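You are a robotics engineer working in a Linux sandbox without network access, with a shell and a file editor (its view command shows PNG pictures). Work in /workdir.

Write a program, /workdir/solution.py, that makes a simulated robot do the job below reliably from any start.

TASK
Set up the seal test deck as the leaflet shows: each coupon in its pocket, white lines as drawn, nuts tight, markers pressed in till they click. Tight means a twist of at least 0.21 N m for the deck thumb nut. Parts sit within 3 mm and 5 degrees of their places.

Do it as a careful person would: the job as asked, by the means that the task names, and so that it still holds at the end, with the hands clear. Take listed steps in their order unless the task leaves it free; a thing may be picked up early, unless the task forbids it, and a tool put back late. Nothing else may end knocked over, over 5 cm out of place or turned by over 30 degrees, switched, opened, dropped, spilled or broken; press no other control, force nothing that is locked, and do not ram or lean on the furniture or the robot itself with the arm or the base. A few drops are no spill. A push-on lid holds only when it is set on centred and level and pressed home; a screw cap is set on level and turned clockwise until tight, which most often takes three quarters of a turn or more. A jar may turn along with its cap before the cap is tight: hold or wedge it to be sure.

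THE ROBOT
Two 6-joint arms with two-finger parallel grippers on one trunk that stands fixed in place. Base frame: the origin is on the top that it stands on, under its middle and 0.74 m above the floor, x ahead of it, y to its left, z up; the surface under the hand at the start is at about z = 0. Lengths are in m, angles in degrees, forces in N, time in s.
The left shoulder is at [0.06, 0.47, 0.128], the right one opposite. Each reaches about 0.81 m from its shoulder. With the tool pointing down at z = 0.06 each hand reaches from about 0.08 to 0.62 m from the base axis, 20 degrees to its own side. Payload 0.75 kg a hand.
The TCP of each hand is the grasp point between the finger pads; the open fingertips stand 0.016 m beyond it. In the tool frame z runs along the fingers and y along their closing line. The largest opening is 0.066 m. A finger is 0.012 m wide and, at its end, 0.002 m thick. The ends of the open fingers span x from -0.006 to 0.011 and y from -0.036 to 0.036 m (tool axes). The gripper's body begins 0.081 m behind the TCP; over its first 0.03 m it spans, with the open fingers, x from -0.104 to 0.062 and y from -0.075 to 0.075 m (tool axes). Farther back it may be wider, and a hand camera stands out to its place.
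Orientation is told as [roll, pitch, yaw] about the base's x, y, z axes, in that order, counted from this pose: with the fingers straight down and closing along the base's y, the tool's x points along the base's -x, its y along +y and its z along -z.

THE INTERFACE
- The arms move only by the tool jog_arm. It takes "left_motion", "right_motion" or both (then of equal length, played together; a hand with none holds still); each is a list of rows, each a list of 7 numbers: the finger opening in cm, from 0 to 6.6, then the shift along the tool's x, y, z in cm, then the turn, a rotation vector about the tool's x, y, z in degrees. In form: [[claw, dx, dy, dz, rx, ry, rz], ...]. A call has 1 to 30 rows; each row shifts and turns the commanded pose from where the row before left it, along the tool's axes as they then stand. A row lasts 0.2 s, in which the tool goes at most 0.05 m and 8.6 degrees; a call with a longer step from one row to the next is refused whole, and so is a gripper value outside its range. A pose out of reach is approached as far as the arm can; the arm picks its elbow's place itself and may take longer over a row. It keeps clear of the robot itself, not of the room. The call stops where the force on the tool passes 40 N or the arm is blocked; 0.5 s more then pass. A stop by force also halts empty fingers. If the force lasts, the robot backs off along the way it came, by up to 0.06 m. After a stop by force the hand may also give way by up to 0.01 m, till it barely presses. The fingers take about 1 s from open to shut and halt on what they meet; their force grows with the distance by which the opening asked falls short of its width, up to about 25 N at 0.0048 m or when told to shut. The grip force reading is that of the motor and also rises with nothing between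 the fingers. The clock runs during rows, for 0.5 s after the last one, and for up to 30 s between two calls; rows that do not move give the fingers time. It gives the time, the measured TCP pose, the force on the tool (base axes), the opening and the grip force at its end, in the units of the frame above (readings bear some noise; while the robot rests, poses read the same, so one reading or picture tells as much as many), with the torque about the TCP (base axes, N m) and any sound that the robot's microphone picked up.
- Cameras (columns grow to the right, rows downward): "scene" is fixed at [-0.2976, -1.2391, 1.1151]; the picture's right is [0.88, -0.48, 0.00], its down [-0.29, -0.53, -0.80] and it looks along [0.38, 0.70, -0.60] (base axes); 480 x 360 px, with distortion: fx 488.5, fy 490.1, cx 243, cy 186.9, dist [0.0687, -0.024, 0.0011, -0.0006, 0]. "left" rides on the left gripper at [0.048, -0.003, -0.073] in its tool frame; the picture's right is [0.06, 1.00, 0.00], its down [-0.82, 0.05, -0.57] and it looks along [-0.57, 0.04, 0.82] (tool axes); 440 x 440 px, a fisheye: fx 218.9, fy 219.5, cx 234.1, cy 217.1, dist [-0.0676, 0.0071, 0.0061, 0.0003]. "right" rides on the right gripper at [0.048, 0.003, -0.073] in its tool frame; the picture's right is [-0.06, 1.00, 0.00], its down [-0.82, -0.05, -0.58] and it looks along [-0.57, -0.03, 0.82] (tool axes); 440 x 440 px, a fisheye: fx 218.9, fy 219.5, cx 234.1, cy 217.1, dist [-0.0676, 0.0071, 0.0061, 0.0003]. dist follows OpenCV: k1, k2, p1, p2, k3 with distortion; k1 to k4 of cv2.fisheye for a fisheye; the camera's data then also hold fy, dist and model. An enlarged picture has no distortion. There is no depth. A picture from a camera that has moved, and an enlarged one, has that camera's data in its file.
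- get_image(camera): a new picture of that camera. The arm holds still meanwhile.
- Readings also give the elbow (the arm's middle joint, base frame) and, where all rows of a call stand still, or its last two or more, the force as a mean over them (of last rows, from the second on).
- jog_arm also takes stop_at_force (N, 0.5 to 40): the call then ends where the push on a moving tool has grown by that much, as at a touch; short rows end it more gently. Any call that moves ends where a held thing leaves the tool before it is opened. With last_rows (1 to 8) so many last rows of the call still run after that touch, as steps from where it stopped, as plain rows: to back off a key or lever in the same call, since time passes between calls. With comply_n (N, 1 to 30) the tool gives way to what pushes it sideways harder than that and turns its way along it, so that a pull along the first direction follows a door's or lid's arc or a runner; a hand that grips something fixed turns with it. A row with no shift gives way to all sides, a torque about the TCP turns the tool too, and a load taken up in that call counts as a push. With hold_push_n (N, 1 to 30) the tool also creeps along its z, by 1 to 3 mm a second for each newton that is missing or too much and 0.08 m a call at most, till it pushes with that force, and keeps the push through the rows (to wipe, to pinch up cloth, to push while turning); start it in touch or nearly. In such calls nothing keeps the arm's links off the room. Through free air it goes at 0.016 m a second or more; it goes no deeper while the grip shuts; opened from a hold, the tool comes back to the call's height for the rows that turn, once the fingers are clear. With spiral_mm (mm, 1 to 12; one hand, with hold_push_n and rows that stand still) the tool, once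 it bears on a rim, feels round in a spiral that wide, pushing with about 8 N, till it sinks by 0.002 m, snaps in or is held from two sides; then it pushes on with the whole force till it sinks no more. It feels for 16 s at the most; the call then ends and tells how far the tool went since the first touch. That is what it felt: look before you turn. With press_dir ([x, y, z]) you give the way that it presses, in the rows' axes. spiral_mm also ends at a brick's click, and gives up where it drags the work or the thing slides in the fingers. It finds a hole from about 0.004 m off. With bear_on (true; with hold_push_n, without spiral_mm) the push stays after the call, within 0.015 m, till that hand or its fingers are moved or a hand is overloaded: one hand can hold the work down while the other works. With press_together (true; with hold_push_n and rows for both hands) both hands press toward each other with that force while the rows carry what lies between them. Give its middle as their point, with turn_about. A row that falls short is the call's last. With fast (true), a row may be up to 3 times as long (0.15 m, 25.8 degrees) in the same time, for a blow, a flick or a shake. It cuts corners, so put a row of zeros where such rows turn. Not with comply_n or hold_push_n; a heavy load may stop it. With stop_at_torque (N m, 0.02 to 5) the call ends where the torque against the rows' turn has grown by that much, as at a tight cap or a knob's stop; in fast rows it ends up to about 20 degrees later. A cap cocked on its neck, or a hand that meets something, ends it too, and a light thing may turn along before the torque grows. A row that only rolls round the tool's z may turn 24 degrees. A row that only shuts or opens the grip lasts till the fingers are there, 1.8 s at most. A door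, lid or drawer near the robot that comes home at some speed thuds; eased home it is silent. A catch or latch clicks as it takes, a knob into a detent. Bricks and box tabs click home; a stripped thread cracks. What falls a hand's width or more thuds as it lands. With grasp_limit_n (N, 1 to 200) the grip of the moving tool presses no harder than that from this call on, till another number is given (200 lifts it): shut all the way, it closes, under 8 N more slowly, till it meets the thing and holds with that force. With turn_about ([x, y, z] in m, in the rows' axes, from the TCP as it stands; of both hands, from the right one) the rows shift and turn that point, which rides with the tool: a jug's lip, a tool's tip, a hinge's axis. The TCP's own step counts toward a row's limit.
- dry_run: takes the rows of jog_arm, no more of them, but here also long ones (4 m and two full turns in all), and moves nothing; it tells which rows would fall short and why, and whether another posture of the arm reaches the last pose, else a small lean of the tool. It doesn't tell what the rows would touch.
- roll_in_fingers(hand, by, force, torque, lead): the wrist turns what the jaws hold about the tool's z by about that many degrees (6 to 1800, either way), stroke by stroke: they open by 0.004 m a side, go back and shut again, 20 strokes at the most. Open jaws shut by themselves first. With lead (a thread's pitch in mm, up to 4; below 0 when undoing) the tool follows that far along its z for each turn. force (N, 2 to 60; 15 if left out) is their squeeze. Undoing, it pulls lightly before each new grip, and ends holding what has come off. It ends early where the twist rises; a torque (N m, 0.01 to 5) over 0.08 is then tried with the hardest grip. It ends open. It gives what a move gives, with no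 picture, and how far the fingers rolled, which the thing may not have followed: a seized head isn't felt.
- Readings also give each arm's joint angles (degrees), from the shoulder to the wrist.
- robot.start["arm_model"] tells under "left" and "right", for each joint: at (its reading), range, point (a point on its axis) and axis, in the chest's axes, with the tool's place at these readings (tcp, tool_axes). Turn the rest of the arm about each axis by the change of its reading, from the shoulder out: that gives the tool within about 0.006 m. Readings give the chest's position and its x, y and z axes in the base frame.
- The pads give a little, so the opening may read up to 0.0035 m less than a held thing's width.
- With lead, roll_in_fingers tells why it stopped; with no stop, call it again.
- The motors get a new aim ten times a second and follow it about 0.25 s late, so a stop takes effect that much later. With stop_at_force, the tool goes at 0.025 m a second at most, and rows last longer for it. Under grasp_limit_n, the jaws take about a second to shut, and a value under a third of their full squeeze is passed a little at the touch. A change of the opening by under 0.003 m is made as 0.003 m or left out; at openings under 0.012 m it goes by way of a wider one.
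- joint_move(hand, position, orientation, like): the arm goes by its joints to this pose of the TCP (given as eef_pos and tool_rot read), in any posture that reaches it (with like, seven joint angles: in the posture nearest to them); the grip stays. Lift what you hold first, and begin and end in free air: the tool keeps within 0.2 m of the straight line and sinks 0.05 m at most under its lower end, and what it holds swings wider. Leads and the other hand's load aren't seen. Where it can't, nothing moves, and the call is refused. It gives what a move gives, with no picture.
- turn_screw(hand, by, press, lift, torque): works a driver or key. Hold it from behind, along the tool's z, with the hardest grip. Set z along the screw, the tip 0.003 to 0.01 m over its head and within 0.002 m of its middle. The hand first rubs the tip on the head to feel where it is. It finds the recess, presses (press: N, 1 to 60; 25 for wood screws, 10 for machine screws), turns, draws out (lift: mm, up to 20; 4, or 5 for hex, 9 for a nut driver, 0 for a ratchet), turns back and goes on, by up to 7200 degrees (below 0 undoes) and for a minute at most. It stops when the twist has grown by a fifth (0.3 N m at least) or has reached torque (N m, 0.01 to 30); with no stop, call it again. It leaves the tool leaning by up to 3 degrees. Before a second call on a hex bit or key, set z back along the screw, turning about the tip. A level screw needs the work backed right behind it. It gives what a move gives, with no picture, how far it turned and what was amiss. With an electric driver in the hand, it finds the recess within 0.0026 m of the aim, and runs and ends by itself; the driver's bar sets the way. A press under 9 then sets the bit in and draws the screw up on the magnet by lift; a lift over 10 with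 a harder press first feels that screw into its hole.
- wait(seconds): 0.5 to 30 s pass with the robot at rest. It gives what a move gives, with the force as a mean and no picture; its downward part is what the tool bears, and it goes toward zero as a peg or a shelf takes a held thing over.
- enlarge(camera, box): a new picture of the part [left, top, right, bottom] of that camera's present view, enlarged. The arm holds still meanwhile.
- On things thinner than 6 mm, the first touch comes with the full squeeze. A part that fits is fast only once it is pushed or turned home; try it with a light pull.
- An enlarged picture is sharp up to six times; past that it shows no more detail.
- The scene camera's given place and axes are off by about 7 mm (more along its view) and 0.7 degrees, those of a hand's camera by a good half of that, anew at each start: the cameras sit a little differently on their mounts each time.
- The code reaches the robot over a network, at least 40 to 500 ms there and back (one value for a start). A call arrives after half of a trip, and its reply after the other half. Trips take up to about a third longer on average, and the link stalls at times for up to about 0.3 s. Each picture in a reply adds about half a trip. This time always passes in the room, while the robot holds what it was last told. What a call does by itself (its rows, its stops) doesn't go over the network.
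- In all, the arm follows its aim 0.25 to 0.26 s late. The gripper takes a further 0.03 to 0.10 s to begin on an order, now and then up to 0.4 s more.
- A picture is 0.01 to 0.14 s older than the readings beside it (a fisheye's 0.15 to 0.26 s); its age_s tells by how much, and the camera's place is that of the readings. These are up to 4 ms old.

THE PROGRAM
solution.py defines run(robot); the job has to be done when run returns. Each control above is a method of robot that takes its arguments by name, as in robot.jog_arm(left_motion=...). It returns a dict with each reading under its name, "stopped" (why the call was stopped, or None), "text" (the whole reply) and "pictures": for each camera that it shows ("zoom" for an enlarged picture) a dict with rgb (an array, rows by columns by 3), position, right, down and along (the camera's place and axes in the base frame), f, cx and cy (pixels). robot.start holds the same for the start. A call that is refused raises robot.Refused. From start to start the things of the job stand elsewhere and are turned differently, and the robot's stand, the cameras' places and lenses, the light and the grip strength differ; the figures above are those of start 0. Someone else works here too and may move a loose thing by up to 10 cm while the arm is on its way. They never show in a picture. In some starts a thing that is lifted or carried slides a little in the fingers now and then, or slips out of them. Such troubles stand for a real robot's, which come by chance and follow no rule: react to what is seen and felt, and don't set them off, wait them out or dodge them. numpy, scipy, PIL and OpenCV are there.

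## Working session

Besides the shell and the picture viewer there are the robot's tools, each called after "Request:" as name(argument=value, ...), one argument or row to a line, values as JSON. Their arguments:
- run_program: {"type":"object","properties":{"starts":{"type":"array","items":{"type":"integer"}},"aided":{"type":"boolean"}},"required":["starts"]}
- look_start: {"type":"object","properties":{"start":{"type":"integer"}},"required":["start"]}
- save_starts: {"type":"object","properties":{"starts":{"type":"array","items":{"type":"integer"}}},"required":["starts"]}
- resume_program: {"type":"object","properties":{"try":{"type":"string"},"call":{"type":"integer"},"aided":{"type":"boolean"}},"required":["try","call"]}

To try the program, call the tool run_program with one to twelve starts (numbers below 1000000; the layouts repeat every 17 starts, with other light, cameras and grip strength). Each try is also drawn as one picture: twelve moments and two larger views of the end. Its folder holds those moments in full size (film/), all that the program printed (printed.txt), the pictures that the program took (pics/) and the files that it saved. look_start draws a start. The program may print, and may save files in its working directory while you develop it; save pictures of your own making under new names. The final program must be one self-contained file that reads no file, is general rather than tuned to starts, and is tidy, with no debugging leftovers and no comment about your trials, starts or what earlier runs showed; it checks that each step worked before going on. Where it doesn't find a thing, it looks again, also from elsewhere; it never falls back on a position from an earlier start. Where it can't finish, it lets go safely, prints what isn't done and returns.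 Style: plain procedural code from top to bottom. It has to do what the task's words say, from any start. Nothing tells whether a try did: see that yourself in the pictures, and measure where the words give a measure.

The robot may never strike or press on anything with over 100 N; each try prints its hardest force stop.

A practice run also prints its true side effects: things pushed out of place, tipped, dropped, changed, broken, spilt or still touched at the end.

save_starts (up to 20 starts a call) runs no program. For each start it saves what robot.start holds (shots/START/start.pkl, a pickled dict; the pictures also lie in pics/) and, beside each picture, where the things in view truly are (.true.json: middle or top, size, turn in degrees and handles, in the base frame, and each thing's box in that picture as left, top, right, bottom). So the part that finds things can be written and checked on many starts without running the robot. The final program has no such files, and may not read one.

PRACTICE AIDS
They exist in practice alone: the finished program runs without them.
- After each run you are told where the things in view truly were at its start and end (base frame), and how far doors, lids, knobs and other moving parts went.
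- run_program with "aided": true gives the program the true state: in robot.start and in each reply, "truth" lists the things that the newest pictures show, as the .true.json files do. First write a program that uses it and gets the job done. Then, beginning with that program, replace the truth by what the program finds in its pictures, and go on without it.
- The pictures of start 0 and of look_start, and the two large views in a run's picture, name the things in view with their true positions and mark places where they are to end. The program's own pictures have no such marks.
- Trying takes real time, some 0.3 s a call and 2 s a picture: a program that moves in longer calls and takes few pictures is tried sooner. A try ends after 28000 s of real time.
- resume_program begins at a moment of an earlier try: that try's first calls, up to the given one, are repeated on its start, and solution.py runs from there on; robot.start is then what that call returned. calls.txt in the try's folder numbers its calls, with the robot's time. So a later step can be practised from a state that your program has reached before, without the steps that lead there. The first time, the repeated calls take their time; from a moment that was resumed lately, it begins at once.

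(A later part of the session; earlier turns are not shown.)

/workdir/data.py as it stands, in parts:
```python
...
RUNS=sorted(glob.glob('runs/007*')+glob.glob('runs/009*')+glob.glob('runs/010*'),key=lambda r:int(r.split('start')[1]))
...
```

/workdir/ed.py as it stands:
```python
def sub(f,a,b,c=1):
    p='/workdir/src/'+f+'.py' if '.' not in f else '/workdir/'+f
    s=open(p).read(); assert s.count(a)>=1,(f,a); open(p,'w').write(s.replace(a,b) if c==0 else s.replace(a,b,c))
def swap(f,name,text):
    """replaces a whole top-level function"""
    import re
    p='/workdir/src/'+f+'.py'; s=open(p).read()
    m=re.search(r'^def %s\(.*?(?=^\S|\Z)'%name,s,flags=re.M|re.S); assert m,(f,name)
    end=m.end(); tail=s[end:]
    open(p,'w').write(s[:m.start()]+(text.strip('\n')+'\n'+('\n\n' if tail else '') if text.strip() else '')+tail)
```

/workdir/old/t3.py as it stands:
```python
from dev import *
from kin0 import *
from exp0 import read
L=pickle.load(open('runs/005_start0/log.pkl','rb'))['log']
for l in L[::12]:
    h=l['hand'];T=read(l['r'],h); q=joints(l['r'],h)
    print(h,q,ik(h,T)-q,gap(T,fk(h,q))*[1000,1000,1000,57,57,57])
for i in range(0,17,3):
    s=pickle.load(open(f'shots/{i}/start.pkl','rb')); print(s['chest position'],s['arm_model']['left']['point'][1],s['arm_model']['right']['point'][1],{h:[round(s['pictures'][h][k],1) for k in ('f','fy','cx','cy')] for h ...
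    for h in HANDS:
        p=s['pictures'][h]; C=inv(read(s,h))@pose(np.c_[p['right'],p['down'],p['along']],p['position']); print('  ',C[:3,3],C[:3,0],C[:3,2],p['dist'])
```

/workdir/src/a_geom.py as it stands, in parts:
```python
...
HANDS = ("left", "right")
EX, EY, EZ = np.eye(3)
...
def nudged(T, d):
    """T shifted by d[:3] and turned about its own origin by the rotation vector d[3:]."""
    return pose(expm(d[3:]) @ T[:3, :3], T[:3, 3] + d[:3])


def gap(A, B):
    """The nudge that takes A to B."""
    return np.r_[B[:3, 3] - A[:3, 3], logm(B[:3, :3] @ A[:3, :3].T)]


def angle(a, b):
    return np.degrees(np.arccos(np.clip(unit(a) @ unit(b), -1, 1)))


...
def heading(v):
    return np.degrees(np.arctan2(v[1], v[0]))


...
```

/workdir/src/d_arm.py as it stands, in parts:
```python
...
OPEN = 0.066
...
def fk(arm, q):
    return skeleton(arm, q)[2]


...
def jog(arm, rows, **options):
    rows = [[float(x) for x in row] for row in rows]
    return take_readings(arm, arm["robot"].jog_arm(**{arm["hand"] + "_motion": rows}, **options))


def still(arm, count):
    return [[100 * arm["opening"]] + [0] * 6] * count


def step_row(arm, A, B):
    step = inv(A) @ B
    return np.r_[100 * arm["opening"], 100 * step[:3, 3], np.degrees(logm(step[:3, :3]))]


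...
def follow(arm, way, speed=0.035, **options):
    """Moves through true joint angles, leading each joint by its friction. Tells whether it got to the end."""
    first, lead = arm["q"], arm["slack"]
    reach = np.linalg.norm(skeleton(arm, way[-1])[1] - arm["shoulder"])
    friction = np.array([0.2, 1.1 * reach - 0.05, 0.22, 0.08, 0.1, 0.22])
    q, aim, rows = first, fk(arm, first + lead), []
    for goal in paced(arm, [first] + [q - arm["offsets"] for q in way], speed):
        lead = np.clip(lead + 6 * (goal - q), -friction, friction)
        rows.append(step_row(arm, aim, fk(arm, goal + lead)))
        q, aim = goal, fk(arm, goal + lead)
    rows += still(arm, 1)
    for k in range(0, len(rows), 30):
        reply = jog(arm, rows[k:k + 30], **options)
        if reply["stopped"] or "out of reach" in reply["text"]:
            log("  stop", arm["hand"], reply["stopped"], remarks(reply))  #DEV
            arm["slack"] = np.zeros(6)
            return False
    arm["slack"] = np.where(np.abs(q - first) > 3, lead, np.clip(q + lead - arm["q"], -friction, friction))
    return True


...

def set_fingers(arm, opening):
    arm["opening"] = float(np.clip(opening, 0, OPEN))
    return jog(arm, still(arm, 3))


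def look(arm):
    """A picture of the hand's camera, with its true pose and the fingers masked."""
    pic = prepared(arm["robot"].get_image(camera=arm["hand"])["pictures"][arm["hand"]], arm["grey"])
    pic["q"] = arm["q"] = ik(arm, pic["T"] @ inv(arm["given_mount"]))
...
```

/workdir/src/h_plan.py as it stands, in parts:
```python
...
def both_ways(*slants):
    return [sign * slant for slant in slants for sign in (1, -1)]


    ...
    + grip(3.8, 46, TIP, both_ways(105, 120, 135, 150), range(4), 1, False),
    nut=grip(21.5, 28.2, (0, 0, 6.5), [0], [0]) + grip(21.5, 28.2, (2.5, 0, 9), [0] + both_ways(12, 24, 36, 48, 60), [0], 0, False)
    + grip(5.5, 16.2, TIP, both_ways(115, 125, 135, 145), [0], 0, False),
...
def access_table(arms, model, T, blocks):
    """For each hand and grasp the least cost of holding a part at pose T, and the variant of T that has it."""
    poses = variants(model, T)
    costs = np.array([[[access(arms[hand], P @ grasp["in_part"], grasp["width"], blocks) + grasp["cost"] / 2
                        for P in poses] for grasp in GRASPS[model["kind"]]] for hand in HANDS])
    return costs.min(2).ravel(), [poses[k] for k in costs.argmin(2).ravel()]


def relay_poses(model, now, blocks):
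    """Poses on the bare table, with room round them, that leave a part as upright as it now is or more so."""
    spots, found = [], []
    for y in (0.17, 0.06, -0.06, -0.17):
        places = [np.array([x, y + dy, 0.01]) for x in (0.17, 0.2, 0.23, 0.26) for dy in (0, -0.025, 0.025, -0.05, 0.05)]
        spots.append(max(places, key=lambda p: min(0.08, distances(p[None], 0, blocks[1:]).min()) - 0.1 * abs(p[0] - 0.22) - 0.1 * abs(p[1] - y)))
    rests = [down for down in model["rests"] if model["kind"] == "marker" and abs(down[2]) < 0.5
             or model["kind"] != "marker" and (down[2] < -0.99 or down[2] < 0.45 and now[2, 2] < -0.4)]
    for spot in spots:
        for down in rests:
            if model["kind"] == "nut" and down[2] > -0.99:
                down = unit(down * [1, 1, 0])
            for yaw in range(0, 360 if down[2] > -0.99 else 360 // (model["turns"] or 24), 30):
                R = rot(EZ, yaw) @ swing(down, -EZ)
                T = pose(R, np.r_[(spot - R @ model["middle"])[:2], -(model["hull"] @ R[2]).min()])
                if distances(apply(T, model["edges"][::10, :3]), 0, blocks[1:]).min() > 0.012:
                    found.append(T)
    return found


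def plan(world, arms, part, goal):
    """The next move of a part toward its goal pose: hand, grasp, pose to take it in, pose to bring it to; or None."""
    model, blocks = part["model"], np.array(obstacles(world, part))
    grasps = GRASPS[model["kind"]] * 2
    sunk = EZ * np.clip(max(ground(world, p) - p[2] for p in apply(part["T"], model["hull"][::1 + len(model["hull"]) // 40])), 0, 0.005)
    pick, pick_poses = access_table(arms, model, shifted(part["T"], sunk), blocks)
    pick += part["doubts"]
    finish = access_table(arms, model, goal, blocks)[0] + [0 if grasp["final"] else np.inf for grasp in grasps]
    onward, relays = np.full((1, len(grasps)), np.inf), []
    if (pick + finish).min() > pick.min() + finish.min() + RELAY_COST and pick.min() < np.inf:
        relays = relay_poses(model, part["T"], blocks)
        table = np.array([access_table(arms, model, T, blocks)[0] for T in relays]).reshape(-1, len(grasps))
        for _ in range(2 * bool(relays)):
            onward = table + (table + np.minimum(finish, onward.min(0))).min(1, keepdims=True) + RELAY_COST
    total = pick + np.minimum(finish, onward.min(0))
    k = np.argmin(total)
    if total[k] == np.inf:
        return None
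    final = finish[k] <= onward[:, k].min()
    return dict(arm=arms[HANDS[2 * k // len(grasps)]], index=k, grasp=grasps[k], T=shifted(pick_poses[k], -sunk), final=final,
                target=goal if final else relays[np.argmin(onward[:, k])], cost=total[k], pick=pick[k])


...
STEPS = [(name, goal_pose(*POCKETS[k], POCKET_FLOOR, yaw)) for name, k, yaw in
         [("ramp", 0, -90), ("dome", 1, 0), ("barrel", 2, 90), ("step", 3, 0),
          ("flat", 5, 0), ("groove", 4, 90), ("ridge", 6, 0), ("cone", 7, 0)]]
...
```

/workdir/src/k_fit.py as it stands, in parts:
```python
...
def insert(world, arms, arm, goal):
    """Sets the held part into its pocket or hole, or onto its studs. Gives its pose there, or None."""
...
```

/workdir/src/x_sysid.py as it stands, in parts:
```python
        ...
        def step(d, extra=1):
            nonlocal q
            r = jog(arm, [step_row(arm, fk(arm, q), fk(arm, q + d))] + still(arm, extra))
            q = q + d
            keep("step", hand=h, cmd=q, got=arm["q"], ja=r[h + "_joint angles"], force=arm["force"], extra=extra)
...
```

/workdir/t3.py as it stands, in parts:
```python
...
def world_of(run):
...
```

```bash
cd /workdir && cat src/k_fit.py src/m_main.py
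```

```text
from j_move import *
# ---------------------------------------------------------------- fitting the parts to the deck

PITCH, THREAD, TIGHT = 0.00125, 0.0077, 0.21


def lifted(arm, T, height):
    """The tool pose that has the held part so high over pose T."""
    return T @ pose(p=EZ * height) @ inv(arm["held"]["in_tool"])


def height_over(arm, T):
    return (load_pose(arm)[:3, 3] - T[:3, 3]) @ T[:3, 2]


def where(arm, T, word=""):  #DEV
    d = gap(T, load_pose(arm))  #DEV
    log("  at", word, np.round(d[:3] / MM, 1), np.round(np.degrees(d[3:]), 1), arm["force"], arm["width"])  #DEV


def hole_pictures(world, viewer, arm, goal):
    """One hand's pictures of the held marker over its hole, and the deck's pose as they show it there, or None."""
    marker = arm["held"]["model"]
    wide = look(viewer)
    close = enlarge(viewer, wide, np.vstack([apply(load_pose(arm), marker["hull"]), apply(world["deck"] @ goal, box(5, 5, 7, 7) * MM)]), 0.005)
    pics = [wide] if close is None else [close, wide]
    deck = measure_deck(world, viewer, pics)
    if deck is not None:
        deck = fit(HOLES, deck, pics[:1], (5, 3, 1.5), belief(1.5, 0.02), [(marker, load_pose(arm))])[0]
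    return pics, deck


def measure_marker(world, arms, arm, goal):
    """Measures the held marker and the deck, also from the side, as one camera can't judge the pin's distance.
    Tells whether the marker shows, and gives the deck's pose or None."""
    other = arms[HANDS[arm["hand"] == "left"]]
    T = side_pose(arm, other, apply(world["deck"] @ goal, EZ * 0.011), obstacles(world))
    aside = T is not None and travel(other, T, obstacles(world) + arm_blocks(arm))
    pics, deck = hole_pictures(world, arm, arm, goal)
    more, from_there = hole_pictures(world, other, arm, goal) if aside and deck is not None else ([], None)
    if from_there is not None:
        pics += [dict(pic, T=deck @ inv(from_there) @ pic["T"]) for pic in more]
    return measure_hold(arm, pics, (10, 7, 5, 3, 2)), deck


def line_up(world, arms, arm, goal, height):
    """Brings the held part over its pose on the deck, going by pictures of both. Gives that pose, or None."""
    model, deck = arm["held"]["model"], world["deck"]
    for _ in range(4):
        T, cost = best_hold(world, arm, deck @ goal)
        log("line up", arm["held"]["part"]["name"], round(cost, 1))  #DEV
        if cost == np.inf or not travel(arm, lifted(arm, T, height), obstacles(world)) or not holding(arm):
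            return None
        if model["kind"] == "marker":
            shown, deck = measure_marker(world, arms, arm, goal)
        else:
            pics = own_pictures(arm)
            shown, deck = measure_hold(arm, pics), measure_deck(world, arm, pics)
        if not shown:
            return None
        if deck is not None:
            T = nearest_variant(model, deck @ goal, load_pose(arm))
            if np.abs(apply(load_pose(arm), model["hull"]) - apply(T, model["hull"] + EZ * height)).max() < 0.012:
                return T
        use(world, arms, arm)
        if deck is None and not seek_deck(world, arm):
            return None
        deck = world["deck"] if deck is None else deck


def lower(arm, T, start, end):
    """Lines the held part up closely at one height over pose T, and lowers it straight to another."""
    glide(arm, lifted(arm, T, start), 0.01)
    settle(arm, lifted(arm, T, start), 0.9, 6, 0.3)
    where(arm, T, "over")  #DEV
    glide(arm, lifted(arm, T, end), 0.004)
    where(arm, T, "down")  #DEV
    return height_over(arm, T)


def sink(arm, T, height, newtons):
    """Feels round for the way in if the held part stands higher than this. Tells whether it is in."""
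    if height_over(arm, T) > height and holding(arm):
        press(arm, newtons, 10, spiral_mm=3)
        where(arm, T, "spiral")  #DEV
    return height_over(arm, T) < height + 0.0007


def insert_coupon(arm, T):
    lower(arm, T, 0.0115, -0.002)
    return sink(arm, T, 0.0025, 8)


def insert_bar(arm, T):
    lower(arm, T, 0.036, 0.027)
    if lower(arm, T, 0.0245, 0.014) < 0.0165:
        glide(arm, lifted(arm, T, -0.002), 0.004)
    return sink(arm, T, 0.0025, 8)


def insert_nut(arm, T):
    lower(arm, T, 0.0145, 0.006)
    return sink(arm, T, THREAD + 0.0012, 6)


def insert_marker(arm, T):
    """Presses the marker in till it clicks; feels round for the hole if it doesn't."""
    arm["clicked"] = False
    lower(arm, T, 0.0105, 0.002)
    for newtons, options in ((13, {}), (20, dict(spiral_mm=2.5)), (28, {})):
        if holding(arm) and not arm["clicked"] and (newtons < 25 or height_over(arm, T) < 0.0055):
            press(arm, newtons, 10, **options)
            where(arm, T, "press %d" % newtons)  #DEV
    return arm["clicked"]


INSERTS = dict(coupon=(insert_coupon, 0.028), bar=(insert_bar, 0.046), nut=(insert_nut, 0.03), marker=(insert_marker, 0.02))


def insert(world, arms, arm, goal):
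    """Sets the held part into its pocket or hole, or onto its studs. Gives its pose there, or None."""
    put_in, hover = INSERTS[arm["held"]["model"]["kind"]]
    for _ in range(3):
        T = line_up(world, arms, arm, goal, hover)
        if T is None or put_in(arm, T):
            return T
        glide(arm, lifted(arm, T, hover), 0.01)


def roll(arm, wrist, **options):
    """Rolls the tool round its z till the last joint has this angle; clockwise raises it. Tells whether it was stopped."""
    count = int(abs(wrist - arm["q"][5]) / 24) + 1
    stopped = jog(arm, [[100 * arm["opening"], 0, 0, 0, 0, 0, (wrist - arm["q"][5]) / count]] * count, **options)["stopped"]
    if stopped:
        arm["slack"] = np.zeros(6)
    return bool(stopped)


def twists(arm, count):
    """Rolls on clockwise in small steps, and gives the torque against each."""
    rows = [[100 * arm["opening"], 0, 0, 0, 0, 0, 3]] + still(arm, 2)
    return np.array([jog(arm, rows)[arm["hand"] + "_moment"][2] for _ in range(count)])


def regrip(arm, T, height, wrist, aside=0.0):
    """Opens round the nut, rolls the wrist back and grips again, so far aside of the tool's axis. Tells whether it holds."""
    set_fingers(arm, 0.042)
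    roll(arm, wrist)
    T = nearest_variant(arm["held"]["model"], T, load_pose(arm))
    settle(arm, lifted(arm, T, height) @ pose(p=-EX * aside), 1.3, 5, 0.4)
    set_fingers(arm, 0)
    where(arm, T, "regrip")  #DEV
    return holding(arm)


def tighten(arm, T, height):
    """Turns the nut till the fingers slip, several times over. Gives the greatest twist, less the wrist's own friction."""
    set_fingers(arm, 0.042)
    roll(arm, -40)
    friction, best = twists(arm, 7)[2:].mean(), 0
    for k in range(7):
        if not regrip(arm, T, height, -20, 0.002):
            break
        m = twists(arm, 12)  #DEV
        log("twist", round(friction, 3), m.tolist(), arm["width"])  #DEV
        best = max(best, np.convolve(m, np.ones(3) / 3).max() - friction)
        if best < 0.09 or k >= 2 and best > TIGHT + 0.03:
            break
    return best


def screw_down(arm, T):
    """Runs the held nut down its stud stroke by stroke and tightens it. Tells whether it took the twist, on the bar."""
    height = THREAD
    for _ in range(12):
        first = arm["q"][5]
        stiff = roll(arm, 140, stop_at_torque=0.1)
        height = max(0, height - PITCH * (arm["q"][5] - first) / 360)
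        where(arm, T, "rolled %.0f h %.1f" % (arm["q"][5] - first, height / MM))  #DEV
        twist = tighten(arm, T, height) if stiff else 0
        if twist > 0.09:
            return twist > TIGHT
        if not regrip(arm, T, height, -140):
            break
    return False


def is_seated(world, arm, part, goal):
    """Looks whether a part has its pose on the deck. Along the line of sight a picture tells less, as of a round part's tilt."""
    pics = inspect(world, arm, part, False)
    deck = measure_deck(world, arm, pics)
    if part["T"] is None or deck is None:
        return False
    model, T = part["model"], nearest_variant(part["model"], deck @ goal, part["T"])
    miss = middle(part) - apply(T, model["middle"])
    sight = unit(middle(part) - pics[-1]["T"][:3, 3])
    misses = [abs(miss @ sight), np.linalg.norm(np.cross(miss, sight)), turn_between(model, T, part["T"])]
    log("seated?", part["name"], np.round(miss / MM, 1), "along %.1f across %.1f turn %.1f" % (miss @ sight / MM, misses[1] / MM, misses[2]))  #DEV
    return np.less(misses, (0.009, 0.0025, 4.5) if model["turns"] else (0.015, 0.006, 20)).all()


def fit_held(world, arms, arm, goal):
    """Fits the held part to the deck, or else sets it aside. Tells whether it is seen to be in its place."""
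    held = arm["held"]
    part, model = held["part"], held["model"]
    T = insert(world, arms, arm, goal)
    if T is None:
        use(world, arms, arm)
        set_down(world, arm, relay_poses(model, load_pose(arm), obstacles(world)))
        return False
    save_state(world, arms, part["name"] + " in")  #DEV
    for _ in range(3):
        part["fast"] = model["kind"] == "marker" or model["kind"] == "nut" and screw_down(arm, T)
        let_go(world, arm)
        seated = is_seated(world, arm, part, goal)
        if model["kind"] != "nut" or part["fast"] or not seated:
            break
        arm["held"], T = held, world["deck"] @ goal
        regrip(arm, T, 0.004, -140)
    if arm["held"] is not None:
        let_go(world, arm)
    return seated and model["turns"] or part["fast"]
from k_fit import *
# ---------------------------------------------------------------- the job

def carry_out(world, arms, name, goal):
    """Brings a part of this name to its pose on the deck. Tells whether it is seen to be there."""
    searches = 0
    for _ in range(14):
        save_state(world, arms, name)  #DEV
        spare = [part for part in world["parts"] if part["name"] == name and not part["done"]]
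        moves = [(plan(world, arms, part, world["deck"] @ goal), part) for part in spare if part["T"] is not None]
        moves = [item for item in moves if item[0] is not None]
        if not moves:
            searches += 1
            if searches > 2:
                return False
            for part in spare:
                part["T"] = None
            survey(world, arms, [], (0.03 * (searches - 1), 0, 0))
            continue
        move, part = min(moves, key=lambda item: item[0]["cost"])
        arm, model = move["arm"], part["model"]
        log("=== ", name, arm["hand"], "final" if move["final"] else "relay", round(move["cost"], 1), "lean", round(angle((move["T"] @ move["grasp"]["in_part"])[:3, 2], -EZ)), "grasp", move["index"])  #DEV
        use(world, arms, arm)
        if not pick_up(world, move, part):
            continue
        glide(arm, over(arm, tool(arm), 0.025), 0.012)
        if not move["final"]:
            set_down(world, arm, [move["target"]])
            continue
        save_state(world, arms, name + " held")  #DEV
        if fit_held(world, arms, arm, goal):
            part.update(done=True, T=world["deck"] @ goal)
            return True
    return False


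def run(robot):
    robot = Spy(robot)  #DEV
    arms = {hand: new_arm(robot, hand) for hand in HANDS} if not RESUME else None
    parts = [dict(name=name, model=MODELS[name], T=None, score=0, pics=[], in_hand=False, done=False,
                  doubts=np.zeros(2 * len(GRASPS[MODELS[name]["kind"]]))) for name, _ in STEPS]
    world = dict(deck=None, furniture=None, parts=parts)
    if RESUME:
        world, arms = load_state(robot, MODELS, GRASPS)
    else:
        for arm in arms.values():
            travel(arm, parking(arm), obstacles(world))
        world["deck"], pics = calibrate(arms, obstacles(world))
        survey(world, arms, pics)
    for name, goal in STEPS[sum(part["done"] for part in world["parts"]):]:
        if not carry_out(world, arms, name, goal):
            print("Not done:", name)
            break
    use(world, arms, None)
    log("wall", time.time() - DEV["t0"])  #DEV
```

```bash
cd /workdir && cat t3.py && cat t2.py && cat dev.py | head -80
```

```text
from data import *
from h_plan import *
D=pickle.load(open('data.pkl','rb')); FO=pickle.load(open('found.pkl','rb')); REF=pickle.load(open('ref.pkl','rb'))
def world_of(run):
    world,out=FO[run]; world=dict(world); parts=[]
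    src=[(r[0],r[1]) for r in REF[run]]
    if len(src)<13: src=[(n,T) for n,T,s in out]
    for n,T in src:
        if n=='bar': T=[o[1] for o in out if o[0]=='bar'][0]
        parts.append(dict(name=n,model=MODELS[n],T=T,done=False,doubts=0))
    world['parts']=parts
    for a in D[run]['arms'].values(): a['q']=ik(a,parking(a))
    return world,D[run]['arms']
def one(run):
    world,arms=world_of(run); o=[]; t0=time.time()
    for n,g in STEPS:
        goal=world['deck']@g
        part=min([p for p in world['parts'] if p['name']==n and not p['done']],key=lambda p:np.linalg.norm(p['T'][:3,3]-goal[:3,3])); w=n[:4]+':'
        for k in range(4):
            m=plan(world,arms,part,goal)
            if m is None: w+='NONE'; break
            P=m['T']@m['grasp']['in_part']
            w+='%s%d'%(m['arm']['hand'][0].upper(),angle(P[:3,2],-EZ))+('(%.1f/%.1f)'%(m['pick'],m['cost']) if m['cost']>4 and k==0 else '')
            part['T']=m['target']
            if m['final']: break
        part['T']=goal; part['done']=True; o.append(w)
    print(run[-2:],' '.join(o),'%.0fs'%(time.time()-t0),flush=True)
if __name__=='__main__':
    from multiprocessing import Pool
    runs=[r for r in RUNS if len(sys.argv)<2 or r[-2:] in sys.argv[1:]]
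    with Pool(2) as p: p.map(one,runs,1)
from t1 import *
from ref import CEN
REF=pickle.load(open('ref.pkl','rb'))
def one(run):
    d=D[run]; pics=pics_of(run); t0=time.time()
    world=dict(deck=d['deck'],furniture=find_furniture(pics,d['deck'])); view=mosaic(pics,0.02); known=[]; o=[]; out=[]
    t=[t for t in d['things'] if 'tote' in t['name']]
    if t: o.append('tote %s'%np.round((world['furniture']['tote'][:2,3]-t[0]['centre'][:2])*1000))
    for n in ['ramp','dome','barrel','step','groove','ridge','cone','flat','bar','nut','marker']:
        m=MODELS[n]; c=search(world,m,pics,view,known); k=2 if n in('nut','marker') else 1; got=[]
        refs=[r[1] for r in REF[run] if r[0]==n]
        rest=[]
        for T,s in c:
            if any(np.linalg.norm(apply(T,m['middle'])-apply(G,m['middle']))<0.018 for G,_ in got): continue
            if len(got)<k: got.append((T,s))
            else: rest.append(s)
        for T,s in got:
            known.append((m,T)); out.append((n,T,s))
            e=min([(np.linalg.norm(apply(T,m['middle'])-apply(R,m['middle']))*1000,turn_between(m,T,R)) for R in refs],default=(-1,-1))
            o.append('%s %.2f'%(n[:4],s)+('' if e[0]<7 and e[1]<12 else ' !%.0fmm,%.0fd'%e))
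        if len(got)<k: o.append(n+' MISSING')
        if rest and rest[0]>0.45: o.append('(%.2f)'%rest[0])
    print(run[-2:],' '.join(o),'%.0fs'%(time.time()-t0),flush=True)
    return world,out
if __name__=='__main__':
    from multiprocessing import Pool
    cv2.setNumThreads(0)
    runs=[r for r in RUNS if len(sys.argv)<2 or r[-2:] in sys.argv[1:]]
    with Pool(2) as p: res=p.map(one,runs,1)
    if len(runs)==17: pickle.dump(dict(zip(runs,res)),open('found.pkl','wb'))
import sys,pickle,time,json,glob,os
sys.path.insert(0,'/workdir/src')
import numpy as np, cv2
from mont import mont
np.set_printoptions(precision=4,suppress=True,linewidth=220)
import z_dev, c_vision as CV, d_arm
z_dev.tool=d_arm.tool; z_dev.DEV['quiet']=True
def records(run):
    out=[]
    with open(run+'/rec.pkl','rb') as f:
        while True:
            try: out.append(pickle.load(f))
            except Exception: return out
_files={}; _off={}
def load(run,r,mask=True):
    """picture of a 'pic' record"""
    if run not in _files: _files[run]=sorted([f for f in glob.glob(run+'/pics/*.png') if not os.path.basename(f).startswith('000_')],key=lambda f:int(os.path.basename(f).split('_')[0]))
    if run not in _off: _off[run]=len(_files[run])-max(x['id'] for x in records(run) if x['kind']=='pic') if not glob.glob(run+'/pics/000_*') else 0
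    f=_files[run][r['id']-1+_off[run]]; p=json.load(open(f[:-3]+'json')); p['rgb']=cv2.imread(f)[:,:,::-1].copy(); p['id']=r['id']
    if 'dist' in p: p['dist']=np.array(p['dist'])
    pic=CV.prepared(p); pic['Tread']=pic['T']; pic['T']=r['T']; pic['q']=r['q']; pic['hand']=r['hand']; pic['tool']=r['tool']; pic['width']=r['width']
    if mask: CV.mask_hand(pic,r['tool'],r['width'])
    return pic
def overlay(pic,items=(),scale=1,flip=True,cover=()):
    im=cv2.resize(pic['rgb'][:,:,::-1].copy(),None,fx=scale,fy=scale,interpolation=cv2.INTER_CUBIC)
    g=255/max(np.percentile(im,99),60); im=np.clip(im*min(g,2.5),0,255).astype(np.uint8)
    for k,(m,T) in enumerate(items):
        E=CV.visible_edges(m,T,pic,cover)
        if len(E)==0: continue
        for u in CV.project(pic,CV.apply(T,E[:,:3])):
            u=(u+0.5)*scale-0.5
            cv2.circle(im,(int(round(u[0]*16)),int(round(u[1]*16))),12,[(255,255,0),(0,255,0),(255,0,255),(0,255,255)][k%4],-1,cv2.LINE_AA,4)
    return cv2.rotate(im,cv2.ROTATE_180) if flip else im
def state_at(run,call):
    """world and arms as last saved before this call"""
    import b_shapes as B
    r=[r for r in records(run) if r['kind']=='state' and r['call']<=call][-1]
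    for p in r['world']['parts']: p['model']=B.MODELS[p['name']]
    return r['world'],r['arms']
def pics_in(run,a,b,arms):
    out=[load(run,r) for r in records(run) if r['kind']=='pic' and a<=r['id']<=b]
    for p in out: p['tint']-=np.float32(arms[p['hand']]['grey'])
    return out
```

```bash
cd /workdir && export OMP_NUM_THREADS=1 OPENBLAS_NUM_THREADS=1 && timeout 560 python3 t3.py 2>&1 | cut -c1-330
```

```text
18 ramp:L0 dome:R29 barr:L9 step:R0 flat:L9 groo:R30 ridg:R10 cone:L10 bar:R25 nut:L0 nut:L0R0 mark:L34(4.0/5.5) mark:L31(3.2/4.3) 9s
17 ramp:L13 dome:R7 barr:L19 step:R0 flat:L0 groo:R19 ridg:R0 cone:L20 bar:R1 nut:L1 nut:L55(1.5/11.8)R42R0 mark:L33(4.1/5.9) mark:L39(2.9/5.2) 20s
19 ramp:L0 dome:R9 barr:L19 step:R0 flat:L0 groo:R20 ridg:R0 cone:L8 bar:R1 nut:L1 nut:L9R0 mark:L32(3.6/6.7) mark:L38(7.1/9.9) 15s
21 ramp:L11 dome:R17 barr:L19 step:R0 flat:L0 groo:R20 ridg:R0 cone:L20 bar:R9 nut:L1 nut:L1R0 mark:L33 mark:L45(3.2/4.8) 5s
20 ramp:L0 dome:R7 barr:L19 step:R0 flat:L0 groo:R9 ridg:R10 cone:L12 bar:R1 nut:L3 nut:L11R0 mark:L32(3.1/4.9) mark:L14(1.3/10.0)R36 10s
22 ramp:L9 dome:R21 barr:L19 step:R0 flat:L3 groo:R20 ridg:R0 cone:L29 bar:R10 nut:L0 nut:L22R0 mark:L27 mark:L30(4.4/7.1) 10s
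23 ramp:L13 dome:R0 barr:L29 step:R0 flat:L5 groo:R9 ridg:R0 cone:L18 bar:R1 nut:L3 nut:L11R0 mark:L38(2.8/4.7) mark:L12(1.8/10.0)R36 18s
24 ramp:L0 dome:R29 barr:L9 step:R0 flat:L0 groo:R29 ridg:R0 cone:L9 bar:R19 nut:L6 nut:L4R0 mark:L12(1.5/10.1)L42 mark:L40(6.8/8.3) 15s
25 ramp:L10 dome:R18 barr:L29 step:R1 flat:L1 groo:R14 ridg:R0 cone:L29 bar:R10 nut:L1 nut:L24R0 mark:L36 mark:L30(2.1/4.3) 10s
27 ramp:L0 dome:R0L0 barr:L0 step:R19 flat:L12 groo:R0L0 ridg:R20 cone:L0 bar:R23(1.4/5.6) nut:L1 nut:L1R0 mark:L30(2.7/4.5) mark:L33(2.6/4.3) 11s
26 ramp:L0 dome:R8 barr:L19 step:R0 flat:L0 groo:R19 ridg:R50(3.5/7.3) cone:L19 bar:R1 nut:L0 nut:NONE mark:L54(7.6/9.1) mark:L38(5.6/8.1) 17s
29 ramp:L39(2.9/7.4)L0 dome:R19 barr:L20 step:R0 flat:L10 groo:R20 ridg:R0 cone:L19 bar:R9 nut:L0 nut:L2R0 mark:L44(3.2/4.4) mark:L29 8s
28 ramp:L0 dome:R12 barr:L19 step:R0 flat:L0 groo:R20 ridg:R0 cone:L19 bar:R1 nut:L8 nut:L10R0 mark:L39(7.6/9.1) mark:L31(2.4/5.3) 10s
30 ramp:L0 dome:R8 barr:L19 step:R0 flat:L0 groo:R16 ridg:R8 cone:L19 bar:R11 nut:L0 nut:NONE mark:L33(3.6/5.4) mark:L37(3.1/5.6) 9s
31 ramp:L9 dome:R9 barr:L19 step:R0 flat:L8 groo:R20 ridg:R0 cone:L29 bar:R1 nut:L9 nut:L4R0 mark:L38(3.4/4.8) mark:L32(2.4/5.3) 10s
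32 ramp:L0 dome:R18 barr:L19 step:R0 flat:L0 groo:R19 ridg:R0 cone:L19 bar:R9 nut:L1 nut:L11R0 mark:L39(3.7/5.1) mark:L31(2.8/5.8) 10s
33 ramp:L0 dome:R20 barr:L19 step:R8 flat:L15 groo:R20 ridg:R0 cone:L29 bar:R9 nut:L2 nut:L1R0 mark:L37(3.1/4.5) mark:L16(1.4/9.6)R30 10s
```

```bash
cd /workdir && export OMP_NUM_THREADS=1 OPENBLAS_NUM_THREADS=1 && cat > t5.py <<'P'
from t3 import *
for run in RUNS:
    world,arms=world_of(run)
    o=[]
    for p in world['parts']:
        if p['name'] in('nut','marker'):
            T=p['T']; o.append('%s %s tilt %.0f hd %.0f'%(p['name'][:3],np.round(T[:3,3]*1000).astype(int).tolist(),angle(T[:3,2],EZ),heading(T[:3,2])))
    print(run[-2:],int(run[-2:])%17,' | '.join(o))
P
python3 t5.py
```

```text
17 0 nut [189, 187, 0] tilt 1 hd -51 | mar [247, 341, 13] tilt 90 hd 88 | mar [507, 399, 11] tilt 89 hd -157 | nut [553, 286, 26] tilt 180 hd -93
18 1 nut [163, 201, 0] tilt 1 hd -4 | nut [211, 196, 0] tilt 1 hd 0 | mar [218, 292, 9] tilt 85 hd 18 | mar [333, 496, 2] tilt 76 hd -41
19 2 nut [140, 183, -2] tilt 3 hd 103 | nut [207, 156, -1] tilt 1 hd 68 | mar [255, 285, 13] tilt 89 hd -65 | mar [443, 452, 4] tilt 89 hd -163
20 3 mar [216, 165, 4] tilt 89 hd 122 | nut [208, 137, -2] tilt 4 hd 154 | nut [338, 433, -2] tilt 1 hd -138 | mar [332, 181, 12] tilt 89 hd 6
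21 4 mar [327, 379, 12] tilt 89 hd -124 | nut [342, 430, -1] tilt 1 hd -108 | mar [416, 381, 13] tilt 89 hd -101 | nut [532, 362, 0] tilt 2 hd -120
22 5 nut [115, 298, -2] tilt 4 hd 67 | nut [210, 276, -1] tilt 1 hd 31 | mar [201, 189, 3] tilt 77 hd -4 | mar [328, 446, 6] tilt 87 hd -30
23 6 nut [185, 118, 0] tilt 3 hd 81 | nut [241, 234, 7] tilt 1 hd -7 | mar [409, 206, 14] tilt 89 hd -126 | mar [546, 254, 4] tilt 87 hd -123
24 7 nut [161, 219, -2] tilt 7 hd 118 | nut [322, 236, 5] tilt 7 hd 147 | mar [382, 261, 14] tilt 92 hd -48 | mar [397, 498, 5] tilt 90 hd -2
25 8 nut [155, 361, 2] tilt 2 hd -116 | nut [195, 198, 0] tilt 1 hd 58 | mar [231, 336, 12] tilt 80 hd 70 | mar [549, 377, 9] tilt 87 hd 79
26 9 nut [213, 402, 7] tilt 70 hd -179 | nut [227, 285, 7] tilt 1 hd -68 | mar [279, 364, 12] tilt 88 hd 110 | mar [454, 278, 14] tilt 103 hd 14
27 10 mar [241, 274, 4] tilt 87 hd -163 | mar [378, 441, 13] tilt 90 hd 122 | nut [406, 535, 1] tilt 1 hd 163 | nut [591, 459, -1] tilt 2 hd -143
28 11 mar [189, 450, 5] tilt 88 hd -58 | mar [266, 283, 12] tilt 87 hd -56 | nut [374, 438, 0] tilt 1 hd -90 | nut [416, 323, 4] tilt 9 hd 90
29 12 nut [276, 129, -1] tilt 1 hd -43 | mar [276, 250, 12] tilt 88 hd 10 | mar [352, 452, 0] tilt 73 hd -89 | nut [458, 383, 7] tilt 2 hd -93
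30 13 mar [194, 406, 5] tilt 87 hd -74 | nut [216, 129, 0] tilt 1 hd -43 | nut [245, 414, 7] tilt 69 hd 174 | mar [335, 360, 11] tilt 89 hd -153
31 14 nut [243, 292, 5] tilt 9 hd 121 | mar [272, 174, 12] tilt 88 hd 93 | nut [329, 403, 6] tilt 7 hd 125 | mar [412, 300, 13] tilt 88 hd -1
32 15 nut [185, 160, 0] tilt 1 hd -132 | nut [234, 163, 0] tilt 1 hd -68 | mar [311, 220, 13] tilt 89 hd 95 | mar [509, 350, 2] tilt 88 hd 34
33 16 nut [353, 381, 7] tilt 1 hd -165 | nut [376, 237, 7] tilt 2 hd 150 | mar [436, 321, 11] tilt 87 hd 31 | mar [507, 315, 6] tilt 88 hd -54
```

```bash
cd /workdir && cp -r src old/src_0840 && cat ed.py && python3 - <<'P'
from ed import *
# planner
sub('h_plan','[0] + both_ways(12, 24, 36, 48, 60), [0], 0, False)','[0] + both_ways(12, 24, 36, 48, 60, 75, 90), [0], 0, False)')
sub('h_plan','down[2] < 0.45 and now[2, 2] < -0.4)]','down[2] < 0.45 and now[2, 2] < 0.7)]')
sub('h_plan','''    finish = access_table(arms, model, goal, blocks)[0] + [0 if grasp["final"] else np.inf for grasp in grasps]
''','''    finish = access_table(arms, model, goal, blocks)[0] + [0 if grasp["final"] else np.inf for grasp in grasps]
    if model["kind"] == "marker":
        finish += np.repeat([60 * max(0, np.linalg.norm(goal[:3, 3] - arms[hand]["shoulder"]) - 0.58) for hand in HANDS], len(grasps) // 2)
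''')
# arm
swap('d_arm','set_fingers','''def set_fingers(arm, opening):
    """Opens or shuts the fingers; again if a stop by force has halted them."""
    arm["opening"] = float(np.clip(opening, 0, OPEN))
    for _ in range(3):
        if not jog(arm, still(arm, 3))["stopped"]:
            break
        arm["slack"] = np.zeros(6)
''')
sub('d_arm','''        rows.append(step_row(arm, aim, fk(arm, goal + lead)))
''','''        step = gap(aim, fk(arm, goal + lead))
        count = 1 + int(max(np.linalg.norm(step[:3]) / 0.0495, np.degrees(np.linalg.norm(step[3:])) / 8.5))
        rows += [step_row(arm, nudged(aim, step * k / count), nudged(aim, step * (k + 1) / count)) for k in range(count)]
''')
P
grep -n "set_fingers" src/*.py | grep -v "^src/x_" | cut -c1-140; python3 - <<'P'
import sys; sys.path.insert(0,'/workdir')
from t3 import *
for run in RUNS:
    world,arms=world_of(run)
    print(run[-2:],np.round(world['deck'][:2,3],3),round(heading(world['deck'][:3,0])),[[round(np.linalg.norm((world['deck']@g)[:3,3]-arms[h]['shoulder']),2) for h in HANDS] for n,g in STEPS[-2:]])
P
```

```text
def sub(f,a,b,c=1):
    p='/workdir/src/'+f+'.py' if '.' not in f else '/workdir/'+f
    s=open(p).read(); assert s.count(a)>=1,(f,a); open(p,'w').write(s.replace(a,b) if c==0 else s.replace(a,b,c))
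def swap(f,name,text):
    """replaces a whole top-level function"""
    import re
    p='/workdir/src/'+f+'.py'; s=open(p).read()
    m=re.search(r'^def %s\(.*?(?=^\S|\Z)'%name,s,flags=re.M|re.S); assert m,(f,name)
    end=m.end(); tail=s[end:]
    open(p,'w').write(s[:m.start()]+(text.strip('\n')+'\n'+('\n\n' if tail else '') if text.strip() else '')+tail)
src/d_arm.py:147:def set_fingers(arm, opening):
src/j_move.py:33:    set_fingers(arm, max(opening, arm["width"] + 0.008))
src/j_move.py:35:    set_fingers(arm, OPEN)
src/j_move.py:67:        set_fingers(arm, 0)
src/k_fit.py:147:    set_fingers(arm, 0.042)
src/k_fit.py:151:    set_fingers(arm, 0)
src/k_fit.py:158:    set_fingers(arm, 0.042)
17 [ 0.383 -0.015] 3 [[np.float64(0.52), np.float64(0.71)], [np.float64(0.7), np.float64(0.43)]]
18 [0.398 0.039] -2 [[np.float64(0.51), np.float64(0.77)], [np.float64(0.65), np.float64(0.48)]]
19 [ 0.373 -0.015] -5 [[np.float64(0.53), np.float64(0.71)], [np.float64(0.68), np.float64(0.42)]]
20 [ 0.361 -0.021] 0 [[np.float64(0.51), np.float64(0.7)], [np.float64(0.69), np.float64(0.41)]]
21 [ 0.386 -0.002] 2 [[np.float64(0.51), np.float64(0.73)], [np.float64(0.68), np.float64(0.44)]]
22 [ 0.399 -0.017] 5 [[np.float64(0.52), np.float64(0.72)], [np.float64(0.71), np.float64(0.44)]]
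23 [ 0.384 -0.058] -2 [[np.float64(0.56), np.float64(0.68)], [np.float64(0.73), np.float64(0.4)]]
24 [0.387 0.041] 0 [[np.float64(0.49), np.float64(0.76)], [np.float64(0.64), np.float64(0.47)]]
25 [ 0.405 -0.016] 2 [[np.float64(0.54), np.float64(0.73)], [np.float64(0.71), np.float64(0.44)]]
26 [ 0.382 -0.012] 0 [[np.float64(0.52), np.float64(0.72)], [np.float64(0.69), np.float64(0.43)]]
27 [0.395 0.088] 0 [[np.float64(0.47), np.float64(0.81)], [np.float64(0.61), np.float64(0.52)]]
28 [ 0.377 -0.011] 1 [[np.float64(0.51), np.float64(0.72)], [np.float64(0.69), np.float64(0.43)]]
29 [ 0.394 -0.008] -4 [[np.float64(0.54), np.float64(0.73)], [np.float64(0.68), np.float64(0.44)]]
30 [ 0.382 -0.014] -3 [[np.float64(0.53), np.float64(0.72)], [np.float64(0.68), np.float64(0.43)]]
31 [ 0.383 -0.012] 2 [[np.float64(0.52), np.float64(0.72)], [np.float64(0.69), np.float64(0.43)]]
32 [ 0.383 -0.008] -1 [[np.float64(0.52), np.float64(0.72)], [np.float64(0.68), np.float64(0.43)]]
33 [ 0.399 -0.008] 1 [[np.float64(0.53), np.float64(0.73)], [np.float64(0.7), np.float64(0.44)]]
```

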